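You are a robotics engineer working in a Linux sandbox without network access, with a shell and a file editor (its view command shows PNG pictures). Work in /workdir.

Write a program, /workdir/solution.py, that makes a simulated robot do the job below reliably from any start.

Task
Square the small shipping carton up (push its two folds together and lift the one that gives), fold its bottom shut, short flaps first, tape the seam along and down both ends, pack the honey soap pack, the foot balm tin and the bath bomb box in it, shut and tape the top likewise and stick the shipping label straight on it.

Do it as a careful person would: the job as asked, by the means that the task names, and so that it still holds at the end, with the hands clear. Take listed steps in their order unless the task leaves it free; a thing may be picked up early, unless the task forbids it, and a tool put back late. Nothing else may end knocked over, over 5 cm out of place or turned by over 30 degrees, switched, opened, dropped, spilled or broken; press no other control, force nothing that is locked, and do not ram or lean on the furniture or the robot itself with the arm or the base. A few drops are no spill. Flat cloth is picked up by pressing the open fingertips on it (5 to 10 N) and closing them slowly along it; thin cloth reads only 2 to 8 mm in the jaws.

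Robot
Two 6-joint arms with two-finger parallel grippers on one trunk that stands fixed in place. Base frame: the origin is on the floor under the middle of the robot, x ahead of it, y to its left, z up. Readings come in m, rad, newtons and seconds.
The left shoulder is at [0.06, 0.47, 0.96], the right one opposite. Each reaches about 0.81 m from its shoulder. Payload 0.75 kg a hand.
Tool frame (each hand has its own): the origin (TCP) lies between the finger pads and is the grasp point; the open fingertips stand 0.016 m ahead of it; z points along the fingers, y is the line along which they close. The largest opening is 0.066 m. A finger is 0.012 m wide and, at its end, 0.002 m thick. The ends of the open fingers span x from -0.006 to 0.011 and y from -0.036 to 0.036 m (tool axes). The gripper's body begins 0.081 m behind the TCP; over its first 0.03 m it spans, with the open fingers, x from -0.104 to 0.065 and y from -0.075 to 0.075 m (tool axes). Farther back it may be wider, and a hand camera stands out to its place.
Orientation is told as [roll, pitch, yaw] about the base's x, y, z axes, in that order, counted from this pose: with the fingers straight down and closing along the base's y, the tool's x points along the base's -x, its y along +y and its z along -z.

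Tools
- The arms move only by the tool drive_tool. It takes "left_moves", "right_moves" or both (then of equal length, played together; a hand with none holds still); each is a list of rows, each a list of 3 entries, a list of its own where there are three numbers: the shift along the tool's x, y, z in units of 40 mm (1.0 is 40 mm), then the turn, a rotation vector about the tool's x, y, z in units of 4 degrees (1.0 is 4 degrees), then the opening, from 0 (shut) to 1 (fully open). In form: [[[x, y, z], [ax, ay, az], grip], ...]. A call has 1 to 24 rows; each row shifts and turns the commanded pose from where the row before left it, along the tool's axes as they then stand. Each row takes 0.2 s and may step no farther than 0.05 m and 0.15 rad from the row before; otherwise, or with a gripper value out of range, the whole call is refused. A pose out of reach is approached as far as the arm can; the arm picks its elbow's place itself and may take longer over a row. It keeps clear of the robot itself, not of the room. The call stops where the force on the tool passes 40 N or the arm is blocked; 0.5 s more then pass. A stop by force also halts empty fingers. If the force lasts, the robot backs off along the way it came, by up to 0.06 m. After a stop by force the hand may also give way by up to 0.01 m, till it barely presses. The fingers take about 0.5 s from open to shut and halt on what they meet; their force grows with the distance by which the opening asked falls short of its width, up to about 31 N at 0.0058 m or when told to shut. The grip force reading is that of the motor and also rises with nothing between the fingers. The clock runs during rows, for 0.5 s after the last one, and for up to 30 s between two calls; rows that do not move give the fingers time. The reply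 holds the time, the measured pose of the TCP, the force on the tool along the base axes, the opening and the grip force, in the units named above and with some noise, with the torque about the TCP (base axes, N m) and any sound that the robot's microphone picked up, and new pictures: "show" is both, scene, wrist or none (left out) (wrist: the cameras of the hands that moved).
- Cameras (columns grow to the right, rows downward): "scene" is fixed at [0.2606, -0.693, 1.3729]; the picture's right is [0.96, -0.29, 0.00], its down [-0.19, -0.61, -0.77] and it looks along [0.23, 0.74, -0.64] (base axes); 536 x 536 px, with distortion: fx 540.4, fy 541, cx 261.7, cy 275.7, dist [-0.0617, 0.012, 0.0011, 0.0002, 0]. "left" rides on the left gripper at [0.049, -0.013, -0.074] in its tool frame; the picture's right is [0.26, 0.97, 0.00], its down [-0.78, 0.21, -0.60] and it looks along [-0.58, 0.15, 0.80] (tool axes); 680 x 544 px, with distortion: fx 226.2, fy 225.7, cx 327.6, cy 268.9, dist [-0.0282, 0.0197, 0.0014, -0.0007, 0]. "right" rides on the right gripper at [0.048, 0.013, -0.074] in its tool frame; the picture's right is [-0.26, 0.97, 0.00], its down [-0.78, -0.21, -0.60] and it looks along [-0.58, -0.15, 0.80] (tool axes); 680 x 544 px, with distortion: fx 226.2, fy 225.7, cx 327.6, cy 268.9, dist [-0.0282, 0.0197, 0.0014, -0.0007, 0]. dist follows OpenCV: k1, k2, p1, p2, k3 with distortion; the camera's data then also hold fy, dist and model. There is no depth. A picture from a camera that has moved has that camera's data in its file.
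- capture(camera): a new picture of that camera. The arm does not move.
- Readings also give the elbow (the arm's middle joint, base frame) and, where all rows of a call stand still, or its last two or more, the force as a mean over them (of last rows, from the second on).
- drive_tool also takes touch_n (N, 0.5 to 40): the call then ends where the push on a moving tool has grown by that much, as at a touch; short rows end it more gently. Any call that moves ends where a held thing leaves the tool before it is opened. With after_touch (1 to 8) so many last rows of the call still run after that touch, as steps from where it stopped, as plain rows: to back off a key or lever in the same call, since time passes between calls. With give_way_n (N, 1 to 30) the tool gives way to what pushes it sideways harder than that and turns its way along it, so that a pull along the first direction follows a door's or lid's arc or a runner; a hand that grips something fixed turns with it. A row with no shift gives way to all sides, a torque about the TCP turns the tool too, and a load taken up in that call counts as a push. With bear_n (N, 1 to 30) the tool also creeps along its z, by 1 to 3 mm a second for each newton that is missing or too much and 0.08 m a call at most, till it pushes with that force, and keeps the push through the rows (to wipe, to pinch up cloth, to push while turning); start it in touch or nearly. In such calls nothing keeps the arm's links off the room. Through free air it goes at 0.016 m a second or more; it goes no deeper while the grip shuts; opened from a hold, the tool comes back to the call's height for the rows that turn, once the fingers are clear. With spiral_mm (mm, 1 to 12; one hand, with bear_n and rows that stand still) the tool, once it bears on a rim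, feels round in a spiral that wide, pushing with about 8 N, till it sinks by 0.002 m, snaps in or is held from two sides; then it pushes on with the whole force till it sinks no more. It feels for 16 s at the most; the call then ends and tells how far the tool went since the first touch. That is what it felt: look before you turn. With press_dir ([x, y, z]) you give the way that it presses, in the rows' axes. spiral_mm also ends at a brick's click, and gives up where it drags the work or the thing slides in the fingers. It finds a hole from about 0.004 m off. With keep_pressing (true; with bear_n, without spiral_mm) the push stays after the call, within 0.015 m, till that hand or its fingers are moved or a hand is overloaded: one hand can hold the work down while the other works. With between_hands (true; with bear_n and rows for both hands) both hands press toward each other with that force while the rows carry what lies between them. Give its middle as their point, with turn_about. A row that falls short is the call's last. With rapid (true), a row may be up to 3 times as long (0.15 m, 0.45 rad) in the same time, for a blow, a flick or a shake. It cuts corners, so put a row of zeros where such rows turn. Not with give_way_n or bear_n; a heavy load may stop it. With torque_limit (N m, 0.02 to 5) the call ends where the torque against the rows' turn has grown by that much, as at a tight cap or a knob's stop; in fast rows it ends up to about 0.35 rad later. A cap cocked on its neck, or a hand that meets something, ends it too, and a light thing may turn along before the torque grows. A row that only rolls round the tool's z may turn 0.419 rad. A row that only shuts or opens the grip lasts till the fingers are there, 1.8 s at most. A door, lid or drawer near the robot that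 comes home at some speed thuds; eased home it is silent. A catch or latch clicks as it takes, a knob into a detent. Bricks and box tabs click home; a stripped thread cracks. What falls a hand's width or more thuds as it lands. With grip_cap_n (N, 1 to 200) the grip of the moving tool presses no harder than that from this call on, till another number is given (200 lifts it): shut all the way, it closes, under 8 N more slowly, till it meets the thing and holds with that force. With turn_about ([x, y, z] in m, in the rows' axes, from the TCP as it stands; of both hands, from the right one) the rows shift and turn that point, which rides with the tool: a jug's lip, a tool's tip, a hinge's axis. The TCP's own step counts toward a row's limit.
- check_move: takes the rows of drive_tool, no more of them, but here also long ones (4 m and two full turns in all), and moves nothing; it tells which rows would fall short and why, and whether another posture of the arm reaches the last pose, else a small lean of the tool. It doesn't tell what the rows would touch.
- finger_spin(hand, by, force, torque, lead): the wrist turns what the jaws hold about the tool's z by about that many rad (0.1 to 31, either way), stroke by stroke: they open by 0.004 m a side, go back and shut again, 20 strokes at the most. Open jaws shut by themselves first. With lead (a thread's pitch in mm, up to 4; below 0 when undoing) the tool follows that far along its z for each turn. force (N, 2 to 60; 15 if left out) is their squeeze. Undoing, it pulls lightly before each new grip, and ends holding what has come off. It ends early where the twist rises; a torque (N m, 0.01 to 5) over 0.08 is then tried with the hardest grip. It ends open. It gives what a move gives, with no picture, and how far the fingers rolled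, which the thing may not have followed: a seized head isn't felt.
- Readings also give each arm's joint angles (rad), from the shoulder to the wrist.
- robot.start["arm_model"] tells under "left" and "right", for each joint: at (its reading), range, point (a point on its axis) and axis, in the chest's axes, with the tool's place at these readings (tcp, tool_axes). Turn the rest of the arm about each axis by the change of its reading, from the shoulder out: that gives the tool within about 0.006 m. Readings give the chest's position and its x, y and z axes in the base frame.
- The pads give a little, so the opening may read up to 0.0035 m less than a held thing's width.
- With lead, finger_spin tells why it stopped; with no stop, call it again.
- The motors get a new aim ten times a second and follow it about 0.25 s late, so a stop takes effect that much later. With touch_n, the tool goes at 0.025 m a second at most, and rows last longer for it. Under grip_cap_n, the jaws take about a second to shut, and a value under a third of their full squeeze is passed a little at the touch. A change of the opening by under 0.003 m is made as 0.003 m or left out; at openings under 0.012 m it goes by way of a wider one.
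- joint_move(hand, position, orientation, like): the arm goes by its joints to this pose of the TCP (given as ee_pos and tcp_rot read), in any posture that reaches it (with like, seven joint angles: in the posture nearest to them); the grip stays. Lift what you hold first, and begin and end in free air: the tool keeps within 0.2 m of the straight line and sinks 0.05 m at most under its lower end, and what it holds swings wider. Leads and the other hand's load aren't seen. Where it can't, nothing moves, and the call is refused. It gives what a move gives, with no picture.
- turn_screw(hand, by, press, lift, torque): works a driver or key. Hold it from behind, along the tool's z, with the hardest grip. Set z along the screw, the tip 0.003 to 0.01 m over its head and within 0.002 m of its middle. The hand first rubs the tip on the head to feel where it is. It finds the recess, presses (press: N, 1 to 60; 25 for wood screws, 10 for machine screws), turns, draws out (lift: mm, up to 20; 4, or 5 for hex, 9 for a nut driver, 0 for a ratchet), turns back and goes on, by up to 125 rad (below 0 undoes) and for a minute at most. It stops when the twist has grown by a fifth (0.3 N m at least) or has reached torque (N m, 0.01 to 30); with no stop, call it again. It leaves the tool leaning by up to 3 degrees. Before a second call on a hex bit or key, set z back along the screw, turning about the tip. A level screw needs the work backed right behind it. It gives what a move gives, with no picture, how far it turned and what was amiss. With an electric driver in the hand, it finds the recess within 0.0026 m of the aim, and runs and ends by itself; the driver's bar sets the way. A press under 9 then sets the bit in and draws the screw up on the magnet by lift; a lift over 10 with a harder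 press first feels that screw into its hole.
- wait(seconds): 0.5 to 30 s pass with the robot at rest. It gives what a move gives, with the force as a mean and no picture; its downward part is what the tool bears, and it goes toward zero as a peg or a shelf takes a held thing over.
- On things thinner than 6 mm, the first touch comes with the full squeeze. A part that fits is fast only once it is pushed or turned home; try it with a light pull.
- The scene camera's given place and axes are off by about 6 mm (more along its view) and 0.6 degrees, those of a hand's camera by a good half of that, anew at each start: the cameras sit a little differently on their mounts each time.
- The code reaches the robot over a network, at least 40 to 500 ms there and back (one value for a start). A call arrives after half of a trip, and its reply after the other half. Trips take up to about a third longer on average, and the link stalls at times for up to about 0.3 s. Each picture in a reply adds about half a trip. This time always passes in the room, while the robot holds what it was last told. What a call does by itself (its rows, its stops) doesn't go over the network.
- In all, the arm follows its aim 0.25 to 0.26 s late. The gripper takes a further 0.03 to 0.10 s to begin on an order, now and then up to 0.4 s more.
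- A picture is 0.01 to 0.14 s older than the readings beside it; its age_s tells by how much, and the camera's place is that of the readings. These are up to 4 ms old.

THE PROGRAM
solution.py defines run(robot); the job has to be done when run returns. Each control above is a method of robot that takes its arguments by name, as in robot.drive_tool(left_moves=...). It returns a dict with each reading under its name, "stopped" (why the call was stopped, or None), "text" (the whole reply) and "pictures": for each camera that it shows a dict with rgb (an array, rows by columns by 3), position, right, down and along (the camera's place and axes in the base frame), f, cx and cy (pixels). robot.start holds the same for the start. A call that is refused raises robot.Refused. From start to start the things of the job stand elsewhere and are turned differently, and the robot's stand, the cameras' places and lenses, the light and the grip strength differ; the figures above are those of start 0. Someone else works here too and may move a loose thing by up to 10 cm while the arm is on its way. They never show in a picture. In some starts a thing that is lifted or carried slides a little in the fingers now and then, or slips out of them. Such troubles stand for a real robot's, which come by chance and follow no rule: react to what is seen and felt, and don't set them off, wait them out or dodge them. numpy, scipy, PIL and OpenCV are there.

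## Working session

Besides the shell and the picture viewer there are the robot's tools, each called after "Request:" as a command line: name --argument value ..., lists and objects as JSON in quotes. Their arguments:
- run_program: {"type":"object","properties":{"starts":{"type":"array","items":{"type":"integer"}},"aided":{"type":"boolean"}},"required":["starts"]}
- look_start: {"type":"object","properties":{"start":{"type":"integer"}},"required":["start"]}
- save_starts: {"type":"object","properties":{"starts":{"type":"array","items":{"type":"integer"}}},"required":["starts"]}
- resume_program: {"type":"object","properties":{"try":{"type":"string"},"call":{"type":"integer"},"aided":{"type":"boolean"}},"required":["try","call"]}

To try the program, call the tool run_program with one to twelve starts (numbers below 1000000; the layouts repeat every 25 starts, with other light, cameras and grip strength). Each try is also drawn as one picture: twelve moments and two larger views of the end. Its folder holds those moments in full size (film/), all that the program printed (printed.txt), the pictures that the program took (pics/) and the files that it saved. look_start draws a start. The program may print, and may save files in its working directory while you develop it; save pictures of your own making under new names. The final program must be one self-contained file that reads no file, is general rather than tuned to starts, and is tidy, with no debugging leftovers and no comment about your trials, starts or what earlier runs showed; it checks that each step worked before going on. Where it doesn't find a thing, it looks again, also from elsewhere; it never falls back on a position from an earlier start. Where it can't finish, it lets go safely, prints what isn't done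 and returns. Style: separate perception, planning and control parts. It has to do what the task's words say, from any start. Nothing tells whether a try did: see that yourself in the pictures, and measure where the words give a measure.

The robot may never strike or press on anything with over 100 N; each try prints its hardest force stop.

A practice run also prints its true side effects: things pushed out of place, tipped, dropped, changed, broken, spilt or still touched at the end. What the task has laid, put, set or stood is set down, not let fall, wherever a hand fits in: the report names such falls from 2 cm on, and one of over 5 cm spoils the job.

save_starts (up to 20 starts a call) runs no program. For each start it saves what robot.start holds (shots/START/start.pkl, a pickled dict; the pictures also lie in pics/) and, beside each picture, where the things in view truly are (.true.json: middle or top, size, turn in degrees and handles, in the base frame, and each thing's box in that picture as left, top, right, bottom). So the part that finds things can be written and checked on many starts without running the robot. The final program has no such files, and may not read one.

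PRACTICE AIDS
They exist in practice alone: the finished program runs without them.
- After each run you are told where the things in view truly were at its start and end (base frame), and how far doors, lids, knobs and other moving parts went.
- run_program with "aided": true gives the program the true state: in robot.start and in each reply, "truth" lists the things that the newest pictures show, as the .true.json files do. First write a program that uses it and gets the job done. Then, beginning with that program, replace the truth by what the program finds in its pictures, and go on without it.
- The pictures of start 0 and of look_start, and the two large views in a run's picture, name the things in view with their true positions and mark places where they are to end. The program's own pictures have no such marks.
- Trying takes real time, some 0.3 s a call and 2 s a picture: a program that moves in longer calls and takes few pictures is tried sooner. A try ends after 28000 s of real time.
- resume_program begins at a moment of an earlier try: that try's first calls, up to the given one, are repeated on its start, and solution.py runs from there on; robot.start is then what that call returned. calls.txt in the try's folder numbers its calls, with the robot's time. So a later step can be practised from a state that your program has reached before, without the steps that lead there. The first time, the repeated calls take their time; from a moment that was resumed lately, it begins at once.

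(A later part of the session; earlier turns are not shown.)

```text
Trouble in the step 'square the carton up': the carton cannot be brought into reach
Trouble in the step 'square the carton up': the carton cannot be brought into reach
Trouble in the step 'square the carton up': the carton cannot be brought into reach
gave up at square the carton up

start 61: the program ran to its end; ended at 2045 s after 1370 calls; force stops 0; side effects: none; picture: runs/091_start61/film.png
truly, at the start (base frame, m): small shipping carton middle [0.308, -0.136, 0.742], turned -69.0 degrees; honey soap pack middle [0.302, 0.186, 0.754], turned 66.0 degrees; small shipping carton inside top [0.267, -0.153, 0.818], turned -69.0 degrees; foot balm tin middle [0.411, 0.065, 0.756], turned 78.0 degrees; bath bomb box middle [0.399, 0.168, 0.761], turned 129.0 degrees; shipping label middle [0.536, 0.133, 0.815], turned -87.0 degrees; small shipping carton back wall middle [0.363, -0.276, 0.751], turned to 178.0 degrees (shut 90.0, open 0.0); small shipping carton back top flap middle [0.445, -0.244, 0.751], turned to 0.0 degrees (shut 90.0, open 0.0); small shipping carton back bottom flap middle [0.28, -0.308, 0.751], turned to 0.0 degrees (shut 90.0, open 0.0); small shipping carton front top flap middle [0.391, -0.104, 0.742], turned to 0.0 degrees (shut 90.0, open 0.0); small shipping carton left wall middle [0.295, -0.104, 0.748], turned to 2.0 degrees (shut 90.0, open 0.0); small shipping carton left top flap middle [0.374, -0.073, 0.748], turned to 0.0 degrees (shut 90.0, open 0.0); small shipping carton front bottom flap middle [0.225, -0.169, 0.742], turned to 0.0 degrees (shut 90.0, open 0.0); small shipping carton left bottom flap middle [0.216, -0.135, 0.748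], turned to 0.0 degrees (shut 90.0, open 0.0); label feeder middle [0.562, 0.134, 0.777], turned -87.0 degrees; leaflet middle [0.661, -0.219, 0.873], turned -91.0 degrees
truly, at the end (base frame, m): small shipping carton middle [0.432, -0.047, 0.792], turned -43.0 degrees; shipping label middle [0.402, -0.082, 0.846], turned -132.0 degrees; blue tape gun middle [0.507, -0.568, 0.769], turned 19.0 degrees; small shipping carton right top flap middle [0.433, -0.15, 0.839], turned to 90.0 degrees (shut 90.0, open 0.0); small shipping carton back top flap middle [0.349, -0.127, 0.843], turned to 89.9 degrees (shut 90.0, open 0.0); small shipping carton back wall middle [0.323, -0.155, 0.792], turned to 87.6 degrees (shut 90.0, open 0.0); small shipping carton right wall middle [0.459, -0.177, 0.792], turned to 92.4 degrees (shut 90.0, open 0.0)
truly, parts that move: small shipping carton back wall turns from 90 (shut) to 0 (open) degrees: 178 at the start, 45 to 178 on the way, 87.6 at the end; small shipping carton back top flap turns from 90 (shut) to 0 (open) degrees: 0 at the start, -73.8 to 90.4 on the way, 89.9 at the end; small shipping carton back bottom flap turns from 90 (shut) to 0 (open) degrees: 0 at the start, -0.3 to 90.7 on the way, 90 at the end; small shipping carton front top flap turns from 90 (shut) to 0 (open) degrees: 0 at the start, -72.7 to 90.3 on the way, 90.3 at the end; small shipping carton left wall turns from 90 (shut) to 0 (open) degrees: 2 at the start, 2 to 135 on the way, 92.4 at the end; small shipping carton left top flap turns from 90 (shut) to 0 (open) degrees: 0 at the start, 0 to 158.9 on the way, 95.5 at the end; small shipping carton front bottom flap turns from 90 (shut) to 0 (open) degrees: 0 at the start, 0 to 90.5 on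 the way, 90 at the end; small shipping carton left bottom flap turns from 90 (shut) to 0 (open) degrees: 0 at the start, 0 to 158.9 on the way, 89.7 at the end
Trouble in the step 'pack the goods': a move was stopped: stopped in row 10 (left hand): the held thing left the tool; the commanded pose is now the measured one
Trouble in the step 'fold the short flaps of the top': a hand has met something on its way
Trouble in the step 'put the gun back and check the seam of the top': a move was stopped: stopped (right hand): the held thing left the tool; the commanded pose is now the measured one

start 63: the program ran to its end; ended at 553 s after 282 calls; force stops 0; side effects: none; picture: runs/091_start63/film.png
truly, at the start (base frame, m): small shipping carton middle [0.435, -0.159, 0.742], turned -101.0 degrees; honey soap pack middle [0.395, 0.269, 0.754], turned -20.0 degrees; small shipping carton inside top [0.391, -0.15, 0.818], turned -101.0 degrees; foot balm tin middle [0.383, 0.039, 0.756], turned 147.0 degrees; bath bomb box middle [0.485, 0.061, 0.761], turned 40.0 degrees; shipping label middle [0.535, 0.212, 0.815], turned -93.0 degrees; small shipping carton left bottom flap middle [0.358, -0.108, 0.748], turned to 0.0 degrees (shut 90.0, open 0.0); small shipping carton front bottom flap middle [0.348, -0.142, 0.742], turned to 0.0 degrees (shut 90.0, open 0.0); label feeder middle [0.561, 0.211, 0.777], turned -93.0 degrees; small shipping carton left wall middle [0.441, -0.124, 0.748], turned to 2.0 degrees (shut 90.0, open 0.0); small shipping carton back bottom flap middle [0.32, -0.289, 0.751], turned to 0.0 degrees (shut 90.0, open 0.0); small shipping carton right bottom flap middle [0.317, -0.325, 0.744], turned to -0.0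 degrees (shut 90.0, open 0.0); small shipping carton back wall middle [0.407, -0.306, 0.751], turned to 178.0 degrees (shut 90.0, open 0.0); small shipping carton left top flap middle [0.525, -0.14, 0.748], turned to 0.0 degrees (shut 90.0, open 0.0); small shipping carton front top flap middle [0.522, -0.175, 0.742], turned to 0.0 degrees (shut 90.0, open 0.0); small shipping carton right wall middle [0.4, -0.341, 0.744], turned to 2.0 degrees (shut 90.0, open 0.0)
truly, at the end (base frame, m): small shipping carton middle [0.435, -0.159, 0.742], turned -101.0 degrees; honey soap pack middle [0.395, 0.269, 0.754], turned -20.0 degrees; small shipping carton inside top [0.391, -0.15, 0.818], turned -101.0 degrees; foot balm tin middle [0.383, 0.039, 0.756], turned 147.0 degrees; bath bomb box middle [0.485, 0.061, 0.761], turned 40.0 degrees; shipping label middle [0.535, 0.212, 0.815], turned -93.0 degrees; small shipping carton right bottom flap middle [0.317, -0.325, 0.744], turned to -0.0 degrees (shut 90.0, open 0.0); blue tape gun middle [0.468, -0.526, 0.769], turned 9.0 degrees; small shipping carton right wall middle [0.4, -0.341, 0.744], turned to 2.0 degrees (shut 90.0, open 0.0); small shipping carton back bottom flap middle [0.32, -0.289, 0.751], turned to 0.0 degrees (shut 90.0, open 0.0); small shipping carton back wall middle [0.407, -0.306, 0.751], turned to 178.0 degrees (shut 90.0, open 0.0); small shipping carton right top flap middle [0.484, -0.356, 0.744], turned to -0.0 degrees (shut 90.0, open 0.0); small shipping carton back top flap middle [0.494, -0.323, 0.751], turned to 0.0 degrees (shut 90.0, open 0.0)
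truly, parts that move: small shipping carton left bottom flap turns from 90 (shut) to 0 (open) degrees: 0 at the start, 0 to 0 on the way, 0 at the end; small shipping carton front bottom flap turns from 90 (shut) to 0 (open) degrees: 0 at the start, 0 to 0 on the way, 0 at the end; small shipping carton left wall turns from 90 (shut) to 0 (open) degrees: 2 at the start, 2 to 2 on the way, 2 at the end; small shipping carton back bottom flap turns from 90 (shut) to 0 (open) degrees: 0 at the start, 0 to 0 on the way, 0 at the end; small shipping carton right bottom flap turns from 90 (shut) to 0 (open) degrees: -0 at the start, -0 to -0 on the way, -0 at the end; small shipping carton back wall turns from 90 (shut) to 0 (open) degrees: 178 at the start, 178 to 178 on the way, 178 at the end; small shipping carton left top flap turns from 90 (shut) to 0 (open) degrees: 0 at the start, 0 to 0 on the way, 0 at the end; small shipping carton front top flap turns from 90 (shut) to 0 (open) degrees: 0 at the start, 0 to 0 on the way, 0 at the end
Trouble in the step 'find the things': not found: carton, honey soap pack, bath bomb box, label, foot balm tin, tape gun
Trouble in the step 'find the things': not found: carton, honey soap pack, bath bomb box, label, foot balm tin, tape gun
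Trouble in the step 'find the things': not found: carton, honey soap pack, bath bomb box, label, foot balm tin, tape gun
Trouble in the step 'find the things': not found: carton, honey soap pack, bath bomb box, label, foot balm tin, tape gun
gave up at find the things

start 64: the program ran to its end; ended at 1809 s after 1294 calls; force stops 0; side effects: none; picture: runs/091_start64/film.png
truly, at the start (base frame, m): small shipping carton middle [0.335, -0.177, 0.742], turned -91.0 degrees; honey soap pack middle [0.343, 0.198, 0.754], turned 47.0 degrees; small shipping carton inside top [0.29, -0.177, 0.818], turned -91.0 degrees; foot balm tin middle [0.526, -0.03, 0.756], turned -90.0 degrees; bath bomb box middle [0.361, 0.015, 0.761], turned -120.0 degrees; shipping label middle [0.553, 0.1, 0.815], turned -72.0 degrees; small shipping carton front top flap middle [0.424, -0.179, 0.742], turned to 0.0 degrees (shut 90.0, open 0.0); small shipping carton back top flap middle [0.421, -0.329, 0.751], turned to 0.0 degrees (shut 90.0, open 0.0); small shipping carton left top flap middle [0.42, -0.144, 0.748], turned to 0.0 degrees (shut 90.0, open 0.0); small shipping carton back wall middle [0.332, -0.327, 0.751], turned to 178.0 degrees (shut 90.0, open 0.0); small shipping carton left wall middle [0.336, -0.142, 0.748], turned to 2.0 degrees (shut 90.0, open 0.0); small shipping carton front bottom flap middle [0.246, -0.176, 0.742], turned to 0.0 degrees (shut 90.0, open 0.0); small shipping carton left bottom flap middle [0.251, -0.141, 0.748], turned to 0.0 degrees (shut 90.0, open 0.0); small shipping carton back bottom flap middle [0.243, -0.326, 0.751], turned to 0.0 degrees (shut 90.0, open 0.0); leaflet middle [0.717, -0.222, 0.873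], turned -90.0 degrees; label feeder middle [0.578, 0.107, 0.777], turned -72.0 degrees
truly, at the end (base frame, m): small shipping carton middle [0.418, -0.004, 0.792], turned -15.0 degrees; shipping label middle [0.413, -0.043, 0.845], turned -102.0 degrees; blue tape gun middle [0.496, -0.542, 0.769], turned 4.0 degrees; small shipping carton back top flap middle [0.387, -0.115, 0.843], turned to 90.3 degrees (shut 90.0, open 0.0); small shipping carton back wall middle [0.377, -0.152, 0.792], turned to 89.9 degrees (shut 90.0, open 0.0)
truly, parts that move: small shipping carton front top flap turns from 90 (shut) to 0 (open) degrees: 0 at the start, -72.8 to 90.7 on the way, 90.7 at the end; small shipping carton back top flap turns from 90 (shut) to 0 (open) degrees: 0 at the start, -73.7 to 90.7 on the way, 90.3 at the end; small shipping carton left top flap turns from 90 (shut) to 0 (open) degrees: 0 at the start, -0.2 to 158 on the way, 95.1 at the end; small shipping carton back wall turns from 90 (shut) to 0 (open) degrees: 178 at the start, 45 to 178 on the way, 89.9 at the end; small shipping carton left wall turns from 90 (shut) to 0 (open) degrees: 2 at the start, 2 to 135 on the way, 90.1 at the end; small shipping carton front bottom flap turns from 90 (shut) to 0 (open) degrees: 0 at the start, 0 to 90.7 on the way, 90 at the end; small shipping carton left bottom flap turns from 90 (shut) to 0 (open) degrees: 0 at the start, 0 to 159 on the way, 89.7 at the end; small shipping carton back bottom flap turns from 90 (shut) to 0 (open) degrees: 0 at the start, -0.2 to 90.7 on the way, 90 at the end

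start 66: the program ran to its end; ended at 2276 s after 1410 calls; force stops 0; side effects: none; picture: runs/091_start66/film.png
truly, at the start (base frame, m): small shipping carton middle [0.384, -0.177, 0.742], turned -75.0 degrees; honey soap pack middle [0.38, 0.146, 0.754], turned 56.0 degrees; small shipping carton inside top [0.341, -0.188, 0.818], turned -75.0 degrees; foot balm tin middle [0.399, 0.015, 0.756], turned 31.0 degrees; bath bomb box middle [0.575, -0.165, 0.761], turned -1.0 degrees; shipping label middle [0.559, 0.199, 0.815], turned -126.0 degrees; small shipping carton back wall middle [0.423, -0.321, 0.751], turned to 178.0 degrees (shut 90.0, open 0.0); small shipping carton back top flap middle [0.509, -0.298, 0.751], turned to 0.0 degrees (shut 90.0, open 0.0); small shipping carton back bottom flap middle [0.337, -0.345, 0.751], turned to 0.0 degrees (shut 90.0, open 0.0); blue tape gun middle [0.503, -0.479, 0.769], turned 20.0 degrees; small shipping carton front top flap middle [0.47, -0.153, 0.742], turned to 0.0 degrees (shut 90.0, open 0.0); small shipping carton front bottom flap middle [0.298, -0.2, 0.742], turned to 0.0 degrees (shut 90.0, open 0.0); small shipping carton left wall middle [0.375, -0.143, 0.748], turned to 2.0 degrees (shut 90.0, open 0.0); small shipping carton left top flap middle [0.457, -0.121, 0.748], turned to 0.0 degrees (shut 90.0, open 0.0); small shipping carton left bottom flap middle [0.293, -0.165, 0.748], turned to 0.0 degrees (shut 90.0, open 0.0); label feeder middle [0.58, 0.184, 0.777], turned -126.0 degrees
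truly, at the end (base frame, m): small shipping carton middle [0.442, 0.049, 0.792], turned -30.0 degrees; shipping label middle [0.421, 0.006, 0.845], turned -120.0 degrees; blue tape gun middle [0.513, -0.482, 0.769], turned 17.0 degrees
truly, parts that move: small shipping carton back wall turns from 90 (shut) to 0 (open) degrees: 178 at the start, 45 to 178 on the way, 89.9 at the end; small shipping carton back top flap turns from 90 (shut) to 0 (open) degrees: 0 at the start, -74.6 to 90.7 on the way, 90.3 at the end; small shipping carton back bottom flap turns from 90 (shut) to 0 (open) degrees: 0 at the start, -1.3 to 90.7 on the way, 90 at the end; small shipping carton front top flap turns from 90 (shut) to 0 (open) degrees: 0 at the start, -72.4 to 90.8 on the way, 90.7 at the end; small shipping carton front bottom flap turns from 90 (shut) to 0 (open) degrees: 0 at the start, 0 to 90.7 on the way, 90 at the end; small shipping carton left wall turns from 90 (shut) to 0 (open) degrees: 2 at the start, 2 to 135 on the way, 90.1 at the end; small shipping carton left top flap turns from 90 (shut) to 0 (open) degrees: 0 at the start, -0.5 to 159.9 on the way, 96.3 at the end; small shipping carton left bottom flap turns from 90 (shut) to 0 (open) degrees: 0 at the start, -2 to 159 on the way, 89.7 at the end
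Trouble in the step 'tape the seam of the top': the seam is out of reach as the tape gun hangs

start 67: the program ran to its end; ended at 1981 s after 1304 calls; force stops 0; side effects: none; picture: runs/091_start67/film.png
truly, at the start (base frame, m): small shipping carton middle [0.384, -0.078, 0.742], turned -105.0 degrees; honey soap pack middle [0.411, 0.216, 0.754], turned -53.0 degrees; small shipping carton inside top [0.341, -0.067, 0.818], turned -105.0 degrees; foot balm tin middle [0.562, 0.058, 0.756], turned 4.0 degrees; bath bomb box middle [0.279, 0.129, 0.761], turned -89.0 degrees; shipping label middle [0.527, 0.173, 0.815], turned -91.0 degrees; small shipping carton back wall middle [0.346, -0.223, 0.751], turned to 178.0 degrees (shut 90.0, open 0.0); small shipping carton back bottom flap middle [0.26, -0.201, 0.751], turned to 0.0 degrees (shut 90.0, open 0.0); small shipping carton front bottom flap middle [0.298, -0.056, 0.742], turned to 0.0 degrees (shut 90.0, open 0.0); small shipping carton left wall middle [0.393, -0.044, 0.748], turned to 2.0 degrees (shut 90.0, open 0.0); small shipping carton left bottom flap middle [0.311, -0.023, 0.748], turned to 0.0 degrees (shut 90.0, open 0.0); small shipping carton back top flap middle [0.432, -0.246, 0.751], turned to 0.0 degrees (shut 90.0, open 0.0); small shipping carton front top flap middle [0.47, -0.101, 0.742], turned to 0.0 degrees (shut 90.0, open 0.0); label feeder middle [0.553, 0.172, 0.777], turned -91.0 degrees; small shipping carton left top flap middle [0.475, -0.066, 0.748], turned to 0.0 degrees (shut 90.0, open 0.0)
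truly, at the end (base frame, m): small shipping carton middle [0.438, 0.08, 0.792], turned -32.0 degrees; shipping label middle [0.423, 0.043, 0.845], turned -117.0 degrees; blue tape gun middle [0.55, -0.52, 0.769], turned 4.0 degrees
truly, parts that move: small shipping carton back wall turns from 90 (shut) to 0 (open) degrees: 178 at the start, 45 to 178 on the way, 92.6 at the end; small shipping carton back bottom flap turns from 90 (shut) to 0 (open) degrees: 0 at the start, 0 to 90.5 on the way, 90 at the end; small shipping carton front bottom flap turns from 90 (shut) to 0 (open) degrees: 0 at the start, 0 to 90.5 on the way, 90 at the end; small shipping carton left wall turns from 90 (shut) to 0 (open) degrees: 2 at the start, 2 to 135 on the way, 87.4 at the end; small shipping carton left bottom flap turns from 90 (shut) to 0 (open) degrees: 0 at the start, -0.7 to 159.3 on the way, 89.7 at the end; small shipping carton back top flap turns from 90 (shut) to 0 (open) degrees: 0 at the start, -73.5 to 90.5 on the way, 90.1 at the end; small shipping carton front top flap turns from 90 (shut) to 0 (open) degrees: 0 at the start, -72.2 to 90.5 on the way, 90.4 at the end; small shipping carton left top flap turns from 90 (shut) to 0 (open) degrees: 0 at the start, 0 to 158.2 on the way, 95 at the end
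```

```bash
cd /workdir; head -12 runs/091_start63/log.txt | cut -c1-200; ls runs/091_start63/pics | head -20; grep -v "^    " runs/091_start60/log.txt | cut -c1-220 | tail -42; sed -n 1,135p src/f_work.py
```

```text
(True, False, {'OPENBLAS_NUM_THREADS': '1', 'OMP_NUM_THREADS': '1'})
== 0 find the things #0 t0 cpu1
!! FAILED not found: carton, honey soap pack, bath bomb box, label, foot balm tin, tape gun survey:2124 < survey:2905 #65
    let_go:2248 #67 L[320 446 1091] lag[-0 1 -5] a0.9 w66.0 F[0 0 0]
    free_hands:2723 #68 L[314 447 1149] lag[0 0 1] a0.1 w66.0 F[-1 -0 -1]
    let_go:2248 #69 R[320 -447 1090] lag[-1 -1 -3] a0.6 w66.0 F[-0 -1 -0]
    free_hands:2723 #70 R[314 -447 1148] lag[1 0 1] a0.3 w66.0 F[-2 -1 -2]
!! FAILED not found: carton, honey soap pack, bath bomb box, label, foot balm tin, tape gun survey:2124 < survey:2905 #135
    let_go:2248 #137 L[320 446 1091] lag[-0 1 -5] a0.6 w66.0 F[-0 0 -0]
    free_hands:2723 #138 L[315 446 1150] lag[0 0 1] a0.1 w66.0 F[-2 1 -1]
    let_go:2248 #139 R[320 -446 1090] lag[-1 -1 -3] a0.4 w66.0 F[1 -0 -0]
    free_hands:2723 #140 R[316 -447 1146] lag[-1 -0 3] a0.4 w66.0 F[-2 -1 -2]
000_left.json
000_left.png
000_right.json
000_right.png
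000_scene.json
000_scene.png
005_scene.json
005_scene.png
006_left.json
006_left.png
007_right.json
007_right.png
010_left.json
010_left.png
014_left.json
014_left.png
018_left.json
018_left.png
024_left.json
024_left.png
   feeder [493 51 815] -3
   edge 0.18 leaflet [689 -288 740] offsets [-1.1  0.1 -0.3  3.8 -0.4  2.3 -0.3  0.1  0.3  1.1  1.8 -2.1] seal [360 -45] -45 pack [320 -5] -60
== 1 make room #65 t86 cpu17
  confirm #71 t104 bath bomb [384 112 761] -40 err[-2 -1 0] yaw 51.0 tilt 0 agree 0.69 0s
  ready for take #72 left room 12 to [495 325 763] 162
  locate #89 t129 bath bomb [496 326 761] 162 err[-0 -2 -0] yaw 71.0 tilt 0 agree 0.94 0s
  confirm #97 t138 honey soa [280 95 754] 72 err[-1 -2 0] yaw 72.0 tilt 0 agree 0.85 0s
  ready for take #98 left room 12 to [595 325 756] -105
  locate #114 t163 honey soa [595 324 754] -105 err[-1 -2 -0] yaw 74.0 tilt 0 agree 0.93 0s
  confirm #122 t173 foot balm [548 -172 755] -5 err[-1 -3 -1] yaw 134.0 tilt 0 agree 0.81 0s
  ready for take #124 right room 12 to [370 50 758] -174
  locate #141 t201 foot balm [367 48 755] -161 err[-1 -1 -1] yaw 145.0 tilt 0 agree 0.77 0s
  confirm #149 t208 foot balm [366 48 755] -161 err[-2 -1 -1] yaw 145.0 tilt 0 agree 0.90 0s
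  ready for take #150 left room 12 to [395 325 758] 157
  locate #166 t233 foot balm [397 326 755] 165 err[-0 -1 -1] yaw 132.0 tilt 0 agree 0.80 0s
== 2 square the carton up #166 t233 cpu26
  confirm #172 t268 carton [363 -285 746] az-77.4 [1 0 0 1 0] err[-1 -3 -0]~1 true fold 2.0 [0 0 ? 0] [0 0 ? 0] yaw -77.0 tilt 0 agree 0.97 0s
  ready for bring #174 right room 6 to [383 -270 746] -90
  locate #188 t288 carton [403 -254 746] az-82.4 [1 1 0 1 1] err[-1 -3 -0]~1 true fold 2.0 [-0 0 ? 0] [0 0 ? 0] yaw -83.0 tilt 0 agree 0.98 1s
  confirm #195 t298 carton [403 -253 746] az-82.4 [1 1 0 1 1] err[-1 -3 -1]~1 true fold 2.0 [-0 0 ? 0] [0 0 ? 0] yaw ? tilt ? agree 0.97 0s
  ready for bring #196 right room 12 to [390 -246 746] -90
  locate #209 t314 carton [388 -244 746] az-89.9 [1 2 0 1 2] err[-1 -2 -0]~1 true fold 2.0 [0 0 ? 0] [0 0 ? 0] yaw -90.0 tilt 0 agree 0.93 1s
  confirm #217 t326 carton [388 -245 746] az-90.1 [1 2 0 1 2] err[-0 -3 -0]~1 true fold 2.0 [0 0 ? 0] [0 0 ? 0] yaw -90.0 tilt 0 agree 0.96 0s
  ready for bring #218 right room 12 to [319 -162 746] -90
  locate #231 t344 carton [319 -171 746] az-98.0 [1 2 0 2 2] err[-2 -3 -1]~1 true fold 2.0 [0 0 ? 0] [0 0 ? 0] yaw ? tilt ? agree 0.89 1s
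  confirm #240 t358 carton [318 -171 746] az-98.0 [1 2 0 2 2] err[-3 -2 -0]~1 true fold 2.0 [0 0 ? 0] [0 0 ? 0] yaw -98.0 tilt 0 agree 0.96 0s
  ready for bring #243 right room 8 to [299 -170 746] -90
  locate #257 t378 carton [298 -169 746] az-87.7 [1 2 0 2 2] err[-2 -1 -1]~2 true fold 2.0 [0 0 ? 0] [0 0 ? 0] yaw -88.0 tilt 0 agree 0.97 1s
  confirm #264 t387 carton [298 -169 746] az-87.8 [1 2 0 2 2] err[-2 -1 -1]~1 true fold 2.0 [0 0 ? 0] [0 0 ? 0] yaw -88.0 tilt 0 agree 0.97 0s
  ready for bring #266 right room 12 to [310 -80 746] -88
  locate #279 t405 carton [314 -86 746] az-87.5 [1 2 0 2 2] err[-2 -1 -1]~1 true fold 2.0 [0 0 ? 0] [0 0 ? 0] yaw -88.0 tilt 0 agree 0.94 1s
!! FAILED the carton cannot be brought into reach bring:2345 < square_up:2372 #279
  locate #291 t447 carton [314 -86 746] az-87.6 [1 2 -0 2 2] err[-2 -1 -1]~1 true fold 2.0 [0 0 ? 0] [0 0 ? 0] yaw -88.0 tilt 0 agree 0.94 0s
!! FAILED the carton cannot be brought into reach bring:2345 < square_up:2372 #291
  locate #304 t489 carton [313 -86 746] az-87.5 [1 2 -0 2 2] err[-2 -1 -1]~2 true fold 2.0 [0 0 ? 0] [0 0 ? 0] yaw -88.0 tilt 0 agree 0.94 1s
!! FAILED the carton cannot be brought into reach bring:2345 < square_up:2372 #304
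  locate #317 t531 carton [313 -86 745] az-87.5 [1 3 -0 2 2] err[-2 -1 -1]~2 true fold 2.0 [0 0 ? 0] [0 0 ? 0] yaw -88.0 tilt 0 agree 0.94 1s
  confirm #323 t564 carton [314 -86 746] az-87.2 [1 3 -0 2 2] err[-2 -2 -1]~1 true fold 2.0 [0 0 ? 0] [0 0 ? 0] yaw -88.0 tilt 0 agree 0.94 0s
  ready for bring #325 right room 12 to [307 -87 746] -90
  locate #337 t577 carton [310 -86 745] az-91.2 [1 3 -0 2 2] err[-2 -1 -1]~1 true fold 2.0 [0 0 ? 0] [0 0 ? 0] yaw -91.0 tilt 0 agree 0.93 1s
!! FAILED the carton cannot be brought into reach bring:2345 < square_up:2372 #337
== end #344 t619 cpu282
from e_ctl import *

# ======================================================================
# Seeing, planning and moving together: the means that all steps share
# ======================================================================

UNSEEN = np.array([box((172, 1000), (-1000, 1000), (700, 850)), box((600, 1000), (-800, 300), (700, 1020))])
CAMERAS = ("scene",) + HANDS
FOLDING_AZIMUTHS = (-25, -35, -45, -55, -65, -75, -85)
PACKING_AZIMUTHS = (-15, -30, -45, -60, -75, -90)


class Worker:
    """Keeps track of the things, of what the hands hold (in tool axes) and of which hands must not be moved."""

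    def __init__(self, robot):
        self.control, self.world, self.plan = Control(robot), World(), None
        self.arm = self.control.arm
        self.held, self.way_back, self.busy, self.unparked = {}, {}, set(), set(GOODS_NAMES)
        self.folding_station = self.packing_station = self.views = None
        self.outcomes = ()

    @property
    def carton(self):
        return self.world.carton

    def note(self, thing):
        self.world.things[thing.name] = thing
        return thing

    def arm_space(self, hand):
        """The blocks of an arm and of what it holds."""
        load = self.held[hand].carried(ORIGIN, self.arm[hand].now).bulk() if hand in self.held else NOTHING
        return np.concatenate([self.arm[hand].blocks(), load])

    def on_table(self):
        away = {LABEL.name} | {thing.name for thing in self.held.values()}
        return np.concatenate([thing.bulk() for name, thing in self.world.things.items() if name not in away])

    def travel(self, hand, q):
        """Swing an arm through free air to a posture; the other arm gives way if it is idle."""
        arm, other = self.arm[hand], OTHER[hand]
        held = self.held[hand].bulk() if hand in self.held else NOTHING
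        if other not in self.busy and clearance(sweep(arm.linkage, q, q, OPEN, held), self.arm_space(other)) < 0.015:
            self.rest(other)
        room = [UNSEEN, TRUNK[:1]] if self.plan is None else [TABLE_TOP, self.plan.fixed, self.on_table()]
        for posture in route(arm.linkage, arm.aim, q, arm.pose.width, np.concatenate(room + [self.arm_space(other)]), held):
            self.control.swing(hand, posture)

    def rest(self, *hands):
        for hand in hands:
            if np.abs(self.arm[hand].aim - REST).max() > 0.01:
                self.travel(hand, REST)

    def look(self, *cameras):
        self.control.wait(0.5)
        arms = np.concatenate([arm.blocks() for arm in self.arm.values()])
        return [self.world.view(arms, camera, *self.control.picture(camera)) for camera in cameras]

    def looks_around(self, hands):
        """Views from one survey posture after another."""
        for q in SURVEY:
            for hand in hands:
                self.travel(hand, q)
                yield from self.look(hand)
                self.rest(hand) if self.plan else None

    def survey(self):
        """Look at the table from many sides, to correct the arms and cameras and to find everything."""
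        self.rest(*HANDS)
        views = self.look(*CAMERAS)
        for hand in HANDS:
            views += self.looks_around([hand])
            self.rest(hand)
        missing = self.world.survey(views)
        if missing:
            raise Failed("not found: " + ", ".join(missing))
        self.plan = Planner(self.world)
        for hand in HANDS:
            self.arm[hand].calibrate(self.plan.linkage[hand])
        self.choose_stations()

    def choose_stations(self):
        """Where the carton is to stand for its short flaps and for packing, once the goods are out of the way."""
        cleared = copy.copy(self.world)
        cleared.things = {name: thing for name, thing in self.world.things.items() if name not in GOODS_NAMES}
        plan, tube = Planner(cleared), Carton().bent(0, 90).standing(np.array([0.39, -0.02]), -50)
        self.folding_station = plan.station(tube, plan.short_flaps, FOLDING_AZIMUTHS)[0]
        open_box = self.folding_station.folded(range(4), 90).upended().folded([RIGHT, LEFT], SPLAYED)
        self.packing_station = plan.station(open_box.placed(self.folding_station.middle, -50), plan.packing, PACKING_AZIMUTHS)[0]

    def watch(self, point, distance=Thing.viewing_distance):
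        """Views of a point from the scene camera and from both hands, the idle ones brought up to it."""
        for hand in HANDS:
            if hand not in self.busy and hand not in self.held:
                stroke = self.plan.watch(hand, point, distance, np.concatenate([self.on_table(), self.arm_space(OTHER[hand])]))
                if stroke.room > 0:
                    self.begin(stroke, settle=False)
        return self.look(*CAMERAS)

    def find(self, *guesses):
        """A thing that is expected in one of these states, looked for from more and more places."""
        views = self.watch(self.note(guesses[0]).middle, guesses[0].viewing_distance)
        more = self.looks_around([hand for hand in HANDS if hand not in self.busy and hand not in self.held])
        while (found := locate(guesses, views)) is None:
            added = list(itertools.islice(more, 2))
            if not added:
                raise Failed(f"the {guesses[0].name} is not to be found")
            views += added
        self.views = views
        return self.note(found)

    def find_carton(self):
        self.find(*self.outcomes, self.carton)
        self.outcomes = ()

    @contextlib.contextmanager
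    def changing(self, *outcomes):
        """Work that should leave the carton in one of these states, the likeliest first; a look tells in which."""
        self.outcomes = outcomes
        yield
        self.find_carton()

    @contextlib.contextmanager
    def trying(self, stroke):
        """If this fails, other than by a slip, then the next plan prefers another stroke."""
        try:
            yield
        except Failed as failure:
            if SLIPPED not in str(failure):
                self.plan.shunned.append(stroke.postures[0])
            raise

    def begin(self, stroke, settle=True):
        """Bring the hands to where a stroke and its partner begin."""
```

```bash
cd /workdir; sed -n 1,330p src/c_see.py
```

```text
from b_things import *

# ======================================================================
# Perception: things and cameras fitted to outlines in the pictures
# ======================================================================

# Hue of each material as (log R/G, log G/B), counted from that of the table top.
HUES = {"table": (0.0, 0.0), "card": (0.34, 0.2), "yellow": (0.36, 0.88), "purple": (0.36, -0.53),
        "grey": (0.14, -0.09), "blue": (-0.27, -0.5), "tape": (0.62, 0.6), "floor": (0.24, 0.0),
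        "green": (-0.2, 0.11)}
MATERIALS = [*HUES, "white"]

# How far a thing may be from where it is expected: shift (m), turn and a carton's angles (rad).
ON_TABLE = np.array([0.1, 0.1, 0.0003, 0.1 * DEG, 0.1 * DEG, 40 * DEG])
IN_JAWS = np.array([0.003, 0.001, 0.003, 0.05 * DEG, 5 * DEG, 0.05 * DEG])
PIXEL_NOISE = 2.0
ANYHOW = np.array([0.04] * 3 + [30 * DEG] * 3)
FULL_DETAIL = 600
SURE = 0.6
CERTAIN = 0.75
DOUBT = 80


def sample(image, pixels):
    """A mask or a picture of bytes, read between its pixels on a scale from 0 to 1."""
    image = image * np.uint8(255) if image.dtype == bool else image
    return cv2.remap(image, pixels[..., 0].astype(np.float32), pixels[..., 1].astype(np.float32),
                     cv2.INTER_LINEAR, borderMode=cv2.BORDER_REPLICATE) / 255


def disc(radius):
    return cv2.getStructuringElement(cv2.MORPH_ELLIPSE, (2 * radius + 1, 2 * radius + 1))


def opened(mask, radius):
    return cv2.morphologyEx(mask.astype(np.uint8), cv2.MORPH_OPEN, disc(radius)) > 0


def hidden_by(blocks, eye, points, reach=0.97):
    """Whether any of the blocks stands in this share of the way from an eye to each of the points."""
    inverse = np.linalg.inv((blocks[:, (4, 2, 1)] - blocks[:, :1]) / 2)
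    start = np.einsum("bi,bij->bj", eye - blocks.mean(1), inverse)
    run = np.einsum("pi,bij->pbj", points - eye, inverse) + 1e-12
    enters, leaves = np.sort([(-1 - start) / run, (1 - start) / run], 0)
    enters, leaves = enters.max(2), leaves.min(2)
    return ((enters < np.minimum(leaves, reach)) & (enters > 0)).any(1)


class View:
    """A picture with its camera and the material of each pixel; q are the joint readings of its arm."""

    def __init__(self, camera, picture, q=None, table_hue=None):
        self.camera, self.q = camera, q
        u, _, v = np.linalg.svd(np.array([picture["right"], picture["down"], picture["along"]]).T)
        self.position, self.R = self.told = np.array(picture["position"], float), u @ v
        self.focal = np.array([picture["f"], picture.get("fy", picture["f"])])
        self.middle = np.array([picture["cx"], picture["cy"]])
        self.lens = np.array(picture.get("dist", np.zeros(5)), float)
        logs = np.log(cv2.GaussianBlur(np.asarray(picture["rgb"], np.float32), (0, 0), 0.8) + 4)
        hue, light = logs[..., :2] - logs[..., 1:], logs.mean(2)
        green = (hue[..., 0] < -0.01) & (hue[..., 1] > hue[..., 0] + 0.16) & (light > np.log(55))
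        plain = green.sum() > 500
        self.table_hue = np.median(hue[green], 0) if table_hue is None and plain else table_hue
        self.grey = np.round(np.exp(light) - 4).astype(np.uint8)
        hue = hue - (0 if self.table_hue is None else self.table_hue)
        light = light - (np.median(light[green]) if plain else np.log(120))
        nearest = np.argmin([2 * (hue[..., 0] - a) ** 2 + (hue[..., 1] - b) ** 2 for a, b in HUES.values()], 0)
        pale = np.isin(nearest, [MATERIALS.index("grey"), MATERIALS.index("floor")])
        self.dark = (light < -0.55) & (pale | (light < -1.2))
        self.material = np.where(pale & (light > 0.05), MATERIALS.index("white"), nearest).astype(np.uint8)
        self.hue = np.clip(np.round(100 * hue), -127, 127).astype(np.int8)
        self.bodies, self.known = {}, {}

    def mask(self, *colours):
        return np.any([self.material == MATERIALS.index(colour) for colour in colours], 0) & ~self.dark

    def body(self, colours):
        """How much each pixel belongs to a thing of these colours."""
        if colours not in self.bodies:
            mask = self.mask(*colours).astype(np.uint8)
            if "white" in colours:
                mask = cv2.morphologyEx(mask, cv2.MORPH_CLOSE, disc(3))
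            elif len(colours) == 1:
                full = np.array(HUES[colours[0]])
                mask |= cv2.dilate(mask, disc(3)) & (self.hue @ full > 45 * full @ full)
            self.bodies[colours] = cv2.GaussianBlur(255 * mask, (0, 0), 0.8)
        return self.bodies[colours]

    def project(self, points):
        local = (points - self.position) @ self.R
        depth = np.maximum(local[..., 2], 0.01)
        x, y = local[..., 0] / depth, local[..., 1] / depth
        k1, k2, p1, p2, k3 = self.lens
        r2 = np.minimum(x * x + y * y, 4.0)
        gain = 1 + r2 * (k1 + r2 * (k2 + r2 * k3))
        bent = np.stack([x * gain + 2 * p1 * x * y + p2 * (r2 + 2 * x * x),
                         y * gain + 2 * p2 * x * y + p1 * (r2 + 2 * y * y)], -1)
        return bent * self.focal + self.middle

    def on_level(self, pixel, height):
        flat = cv2.undistortPoints(((pixel - self.middle) / self.focal).reshape(1, 1, 2), np.eye(3), self.lens)
        ray = self.R @ np.append(flat, 1)
        return self.position + ray * (height - self.position[2]) / min(ray[2], -1e-3)

    def inside(self, pixels, margin=3):
        return ((pixels > margin) & (pixels < np.array(self.dark.shape[::-1]) - 1 - margin)).all(-1)

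    def shadow_of(self, blocks):
        """The pixels that blocks cover."""
        cover = np.zeros(self.dark.shape, np.uint8)
        steps = np.linspace(0, 1, 4)[:, None, None, None]
        points = (blocks[:, BLOCK_EDGES[:, 0]] * (1 - steps) + blocks[:, BLOCK_EDGES[:, 1]] * steps).swapaxes(0, 1)
        ahead = (points - self.position) @ self.R[:, 2] > 0.01
        for pixels, front in zip(np.round(np.clip(self.project(points), -2000, 2000) * 16).astype(np.int32), ahead):
            if front.sum() > 2:
                cv2.fillConvexPoly(cover, cv2.convexHull(pixels[front]), 1, shift=4)
        return cover > 0


class Outline:
    """Points on the outline of a thing in one view, but for those that other known things hide."""

    def __init__(self, view, thing, blocks, spacing=0.008):
        self.view, self.colours = view, thing.colours
        first, last = blocks[:, BLOCK_EDGES[:, 0]], blocks[:, BLOCK_EDGES[:, 1]]
        counts = (np.linalg.norm(last - first, axis=-1) / spacing).astype(int)
        planes = np.cross(first - view.position, last - view.position)
        sides = np.einsum("bej,bcj->bec", planes, blocks - view.position)
        which, edge = np.nonzero(((sides.min(2) > -1e-10) | (sides.max(2) < 1e-10)) & (counts > 0))
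        n = counts[which, edge]
        self.share = ((np.arange(n.sum()) - np.repeat(n.cumsum() - n, n) + 0.5) / np.repeat(n, n))[:, None]
        self.which, self.ends = np.repeat(which, n), BLOCK_EDGES[np.repeat(edge, n)]
        points = self.points(blocks)
        self.pixels = view.project(points)
        along = view.project(points + 0.002 * np.repeat((last - first)[which, edge], n, 0)) - self.pixels
        away = np.repeat((-planes * np.sign(sides.sum(2))[..., None])[which, edge], n, 0)
        outward = view.project(points + 0.001 * away / (np.linalg.norm(away, axis=1, keepdims=True) + 1e-12))
        self.normal = along[:, ::-1] * (1, -1) / (np.linalg.norm(along, axis=1, keepdims=True) + 1e-12)
        self.normal *= np.sign(((outward - self.pixels) * self.normal).sum(1))[:, None]
        others = np.concatenate([NOTHING] + [space for name, space in view.known.items() if name != thing.name])
        self.keep(view.inside(self.pixels) & ((points - view.position) @ view.R[:, 2] > 0.02)
                  & ~hidden_by(others, view.position, points)
                  & ~hidden_by(thing.p + thing.cover @ thing.R.T, view.position, points, 1.0))
        if len(self.pixels):
            self.keep(sample(view.shadow_of(blocks), self.beside([2.0, 4.5])).max(1) < 0.5)

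    def points(self, blocks):
        first, last = (blocks[..., self.which, end, :] for end in self.ends.T)
        return first * (1 - self.share) + last * self.share

    def beside(self, offsets):
        return self.pixels[:, None] + np.asarray(offsets)[:, None] * self.normal[:, None]

    def keep(self, chosen):
        for name in ("share", "which", "ends", "pixels", "normal"):
            setattr(self, name, getattr(self, name)[chosen])

    def match(self, reach):
        """Move the points to the nearest edge of a body of the thing's colours, and drop those without one."""
        if not len(self.pixels):
            return
        offsets = np.arange(-reach - 4, reach + 5)
        pixels = self.beside(offsets)
        blind = np.maximum(sample(self.view.dark, pixels) * (self.colours != LABEL.colours), ~self.view.inside(pixels, 1))
        windows = np.lib.stride_tricks.sliding_window_view(sample(self.view.body(self.colours), pixels), 9, 1)
        contrast = windows @ np.array([0, 1, 1, 0.5, 0, -0.5, -1, -1, 0]) / 2.5
        contrast *= np.lib.stride_tricks.sliding_window_view(blind, 9, 1)[..., 6:].min(2) < 0.5
        index = np.arange(len(pixels))
        best = (contrast * (1 - 0.5 * np.abs(offsets[4:-4]) / (reach + 1))).argmax(1)
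        self.pixels = self.pixels + (offsets[4:-4][best] + windows[index, best][:, 2:7].sum(1) - 2.5)[:, None] * self.normal
        self.keep(contrast[index, best] > 0.55)

    def miss(self, points):
        return ((self.view.project(points) - self.pixels) * self.normal).sum(-1)


class Rig:
    """How the joints, shoulders and cameras truly stand against what the robot tells of them."""

    JOINTS = np.array([1.5, 0.4, 0.4, 3.0, 2.0, 3.0]) * DEG
    BASE = np.array([0.006, 0.006, 0.004, 0.4 * DEG, 0.4 * DEG, 0.01 * DEG])
    MOUNT = np.array([0.004] * 3 + [0.35 * DEG] * 3)
    SPREAD = np.concatenate([JOINTS, BASE, MOUNT, JOINTS, BASE, MOUNT, 2 * MOUNT])

    def __init__(self):
        self.errors = np.zeros(len(self.SPREAD))

    def linkage(self, hand):
        return Linkage(hand, self.errors[18 * HANDS.index(hand):][:12])

    def place(self, view):
        """Put the view's camera where it truly was, and note how each error shifts and turns it."""
        position, R = view.told
        view.shifts, view.turns = np.zeros((2, len(self.errors), 3))
        k = 36
        if view.camera in HANDS:
            k = 18 * HANDS.index(view.camera) + 12
            read = Linkage(view.camera).forward(view.q)
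            points, lines, true_p, true_R = self.linkage(view.camera).chain(view.q)
            position, R = true_p + true_R @ read.R.T @ (position - read.p), true_R @ read.R.T @ R
            view.shifts[k - 12:k - 6], view.turns[k - 12:k - 6] = np.cross(lines, position - points), lines
            view.shifts[k - 6:k - 3] = view.turns[k - 3:k] = np.eye(3)
            view.shifts[k - 3:k] = np.cross(np.eye(3), position - points[0])
        view.position, view.R = position + R @ self.errors[k:k + 3], R @ turn(self.errors[k + 3:k + 6])
        view.shifts[k:k + 3] = view.turns[k + 3:k + 6] = R.T
        return view


def refine(things, spreads, views, reaches, rig=None):
    """Things moved onto their outlines; with a rig, that is corrected along with them."""
    starts = np.cumsum([0] + [len(spread) for spread in spreads])
    firmness = np.concatenate(list(spreads) + ([rig.SPREAD] if rig else [])) ** -2.0
    total = np.concatenate([np.zeros(starts[-1])] + ([rig.errors] if rig else []))
    for reach in reaches:
        slopes, misses = [np.zeros((0, len(total)))], [np.zeros(0)]
        for thing, first, last in zip(things, starts, starts[1:]):
            blocks = thing.blocks()
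            changes = np.array([thing.moved(step).blocks() - blocks for step in 1e-4 * np.eye(last - first)]) / 1e-4
            for view in views:
                outline = Outline(view, thing, blocks)
                outline.match(reach)
                points = outline.points(blocks)
                misses.append(outline.miss(points))
                rise = (outline.miss(points + 1e-4 * np.eye(3)[:, None]) - misses[-1]).T / 1e-4
                slopes.append(np.zeros((len(points), len(total))))
                slopes[-1][:, first:last] = (outline.points(changes) * rise).sum(2).T
                if rig:
                    slopes[-1][:, starts[-1]:] = -rise @ view.shifts.T - np.cross(points - view.position, rise) @ view.turns.T
        slopes, misses, step = np.concatenate(slopes), np.concatenate(misses), np.zeros(len(total))
        noise = max(PIXEL_NOISE, reach / 2)
        for _ in range(5):
            weighted = slopes.T / (1 + ((misses + slopes @ step) / (0.3 * reach)) ** 2) / noise ** 2
            step = -np.linalg.solve(weighted @ slopes + np.diag(firmness), weighted @ misses + firmness * total)
        total += step
        things = [thing.moved(step[first:last]) for thing, first, last in zip(things, starts, starts[1:])]
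        if rig:
            rig.errors = total[starts[-1]:].copy()
            for view in views:
                rig.place(view)
    return things


def agreement(thing, views, doubt=5):
    """The share of the thing's visible outline that the pictures bear out, with so many points counted against it.

    A picture counts the less, the smaller it shows the thing.
    """
    blocks, found, wanted = thing.blocks(), 0, 0
    for view in views:
        outline = Outline(view, thing, blocks)
        weight = min(1.0, view.focal[0] / np.linalg.norm(thing.middle - view.position) / FULL_DETAIL) ** 2
        if len(outline.pixels):
            if thing.colours != LABEL.colours:
                outline.keep(sample(view.dark, outline.beside([-3.0, 0.0, 3.0])).max(1) < 0.5)
            wanted += weight * len(outline.pixels)
            outline.match(3)
            found += weight * (np.abs(outline.miss(outline.points(blocks))) < 2.5).sum()
    return found / (wanted + doubt)


def sightings(thing, views):
    """Places over the table where a patch of the thing's colours has about the thing's size."""
    places = []
    for view in views:
        _, _, stats, centres = cv2.connectedComponentsWithStats(opened(view.body(thing.colours) > 127, 2).astype(np.uint8))
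        for area, centre in zip(stats[1:, 4], centres[1:]):
            place = view.on_level(centre, thing.blocks()[..., 2].mean())
            if area > 60 and 0.15 < place[0] < 0.85 and abs(place[1]) < 0.8:
                ratio = area / max(1, view.shadow_of(thing.centred(place).blocks()).sum())
                if 0.3 < ratio < 2.5:
                    places.append((abs(np.log(ratio)), place))
    distinct = []
    for _, place in sorted(places, key=lambda one: one[0] - sum(np.linalg.norm(one[1] - p) < 0.03 for _, p in places)):
        if all(np.linalg.norm(place - other) > 0.03 for other in distinct):
            distinct.append(place)
    return distinct[:6]


def overlap(thing, views):
    """How much of the thing falls on its colours in the pictures."""
    blocks = thing.blocks()
    points = (0.75 * blocks + 0.25 * blocks.mean(1, keepdims=True)).reshape(1, -1, 3)
    return sum(sample(view.body(thing.colours), pixels)[view.inside(pixels)].sum()
               for view in views for pixels in [view.project(points)])


def best_fit(guesses, spread, views):
    """The guess that fits the pictures best, refined, and its agreement with them."""
    guesses = sorted(guesses, key=lambda guess: -overlap(guess, views))[:8]
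    rough = [refine([guess], [spread], views, (24, 14, 8))[0] for guess in guesses]
    if not rough:
        return None, 0.0
    if len(rough) > 1:
        rough.sort(key=lambda thing: -agreement(thing, views, DOUBT))
    thing = refine(rough[:1], [spread], views, (10, 6, 4, 3))[0]
    return thing, agreement(thing, views)


def guesses_for(thing, views):
    """The thing, resting as it does, at each of its sightings and turned every way."""
    if thing.colours == GUN.colours:
        roll, handle = (best_fit(guesses_for(part.at(part.p + (TABLE + 0.026) * Z), views), ON_TABLE, views)[0]
                        for part in (ROLL, BARE_HANDLE))
        by_roll = [thing.at(roll.p - R @ ROLL_IN_GUN, R) for a in range(0, 360, 10) for R in [about_z(a * DEG) @ thing.R] if roll]
        by_handle = [thing.at(handle.p - R @ HANDLE.mean(0), R) for a in (0, 180) if handle
                     for R in [about_z((azimuth_of(handle.R[:, 0]) - azimuth_of(thing.R[:, 0]) + a) * DEG) @ thing.R]]
        return [guess.resting() for guess in by_handle + sorted(by_roll, key=lambda guess: -overlap(guess, views))[:6]]
    middle = thing.blocks().mean((0, 1)) - thing.middle
    return [thing.centred(place - Q @ middle, Q @ thing.R) for place in sightings(thing, views)
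            for Q in [about_z(a * DEG) for a in range(-thing.symmetry // 2, thing.symmetry // 2 or 1, 15)]]


def spread_of(thing):
    """How far a thing may be from where it is expected. A flap that is shut or bears the carton stays as it is."""
    if not isinstance(thing, Carton):
        return ON_TABLE
    flaps = np.where(thing.angles[1:] > 80, 1.0, [10.0] * 4 + [2.0] * 4) if thing.R[2, 2] > 0.9 else np.ones(8)
    return np.concatenate([ON_TABLE, np.append(1.5 if thing.angles[1:].max() > 80 else 10.0, flaps) * DEG])


def search(thing, views):
    """The thing wherever on the table the pictures show it, or None."""
    found, share = best_fit(guesses_for(thing, views), spread_of(thing), views)
    return found if share > SURE else None


def fallen_gun(views):
    """The tape gun by its blue parts alone, which show also in glare, and however it leans on other things; or None."""
    raised = BARE_HANDLE.at((TABLE + 0.035) * Z)
    handles = [best_fit([raised.centred(place, about_z(a * DEG)) for a in range(0, 180, 15)], ANYHOW, views)
```

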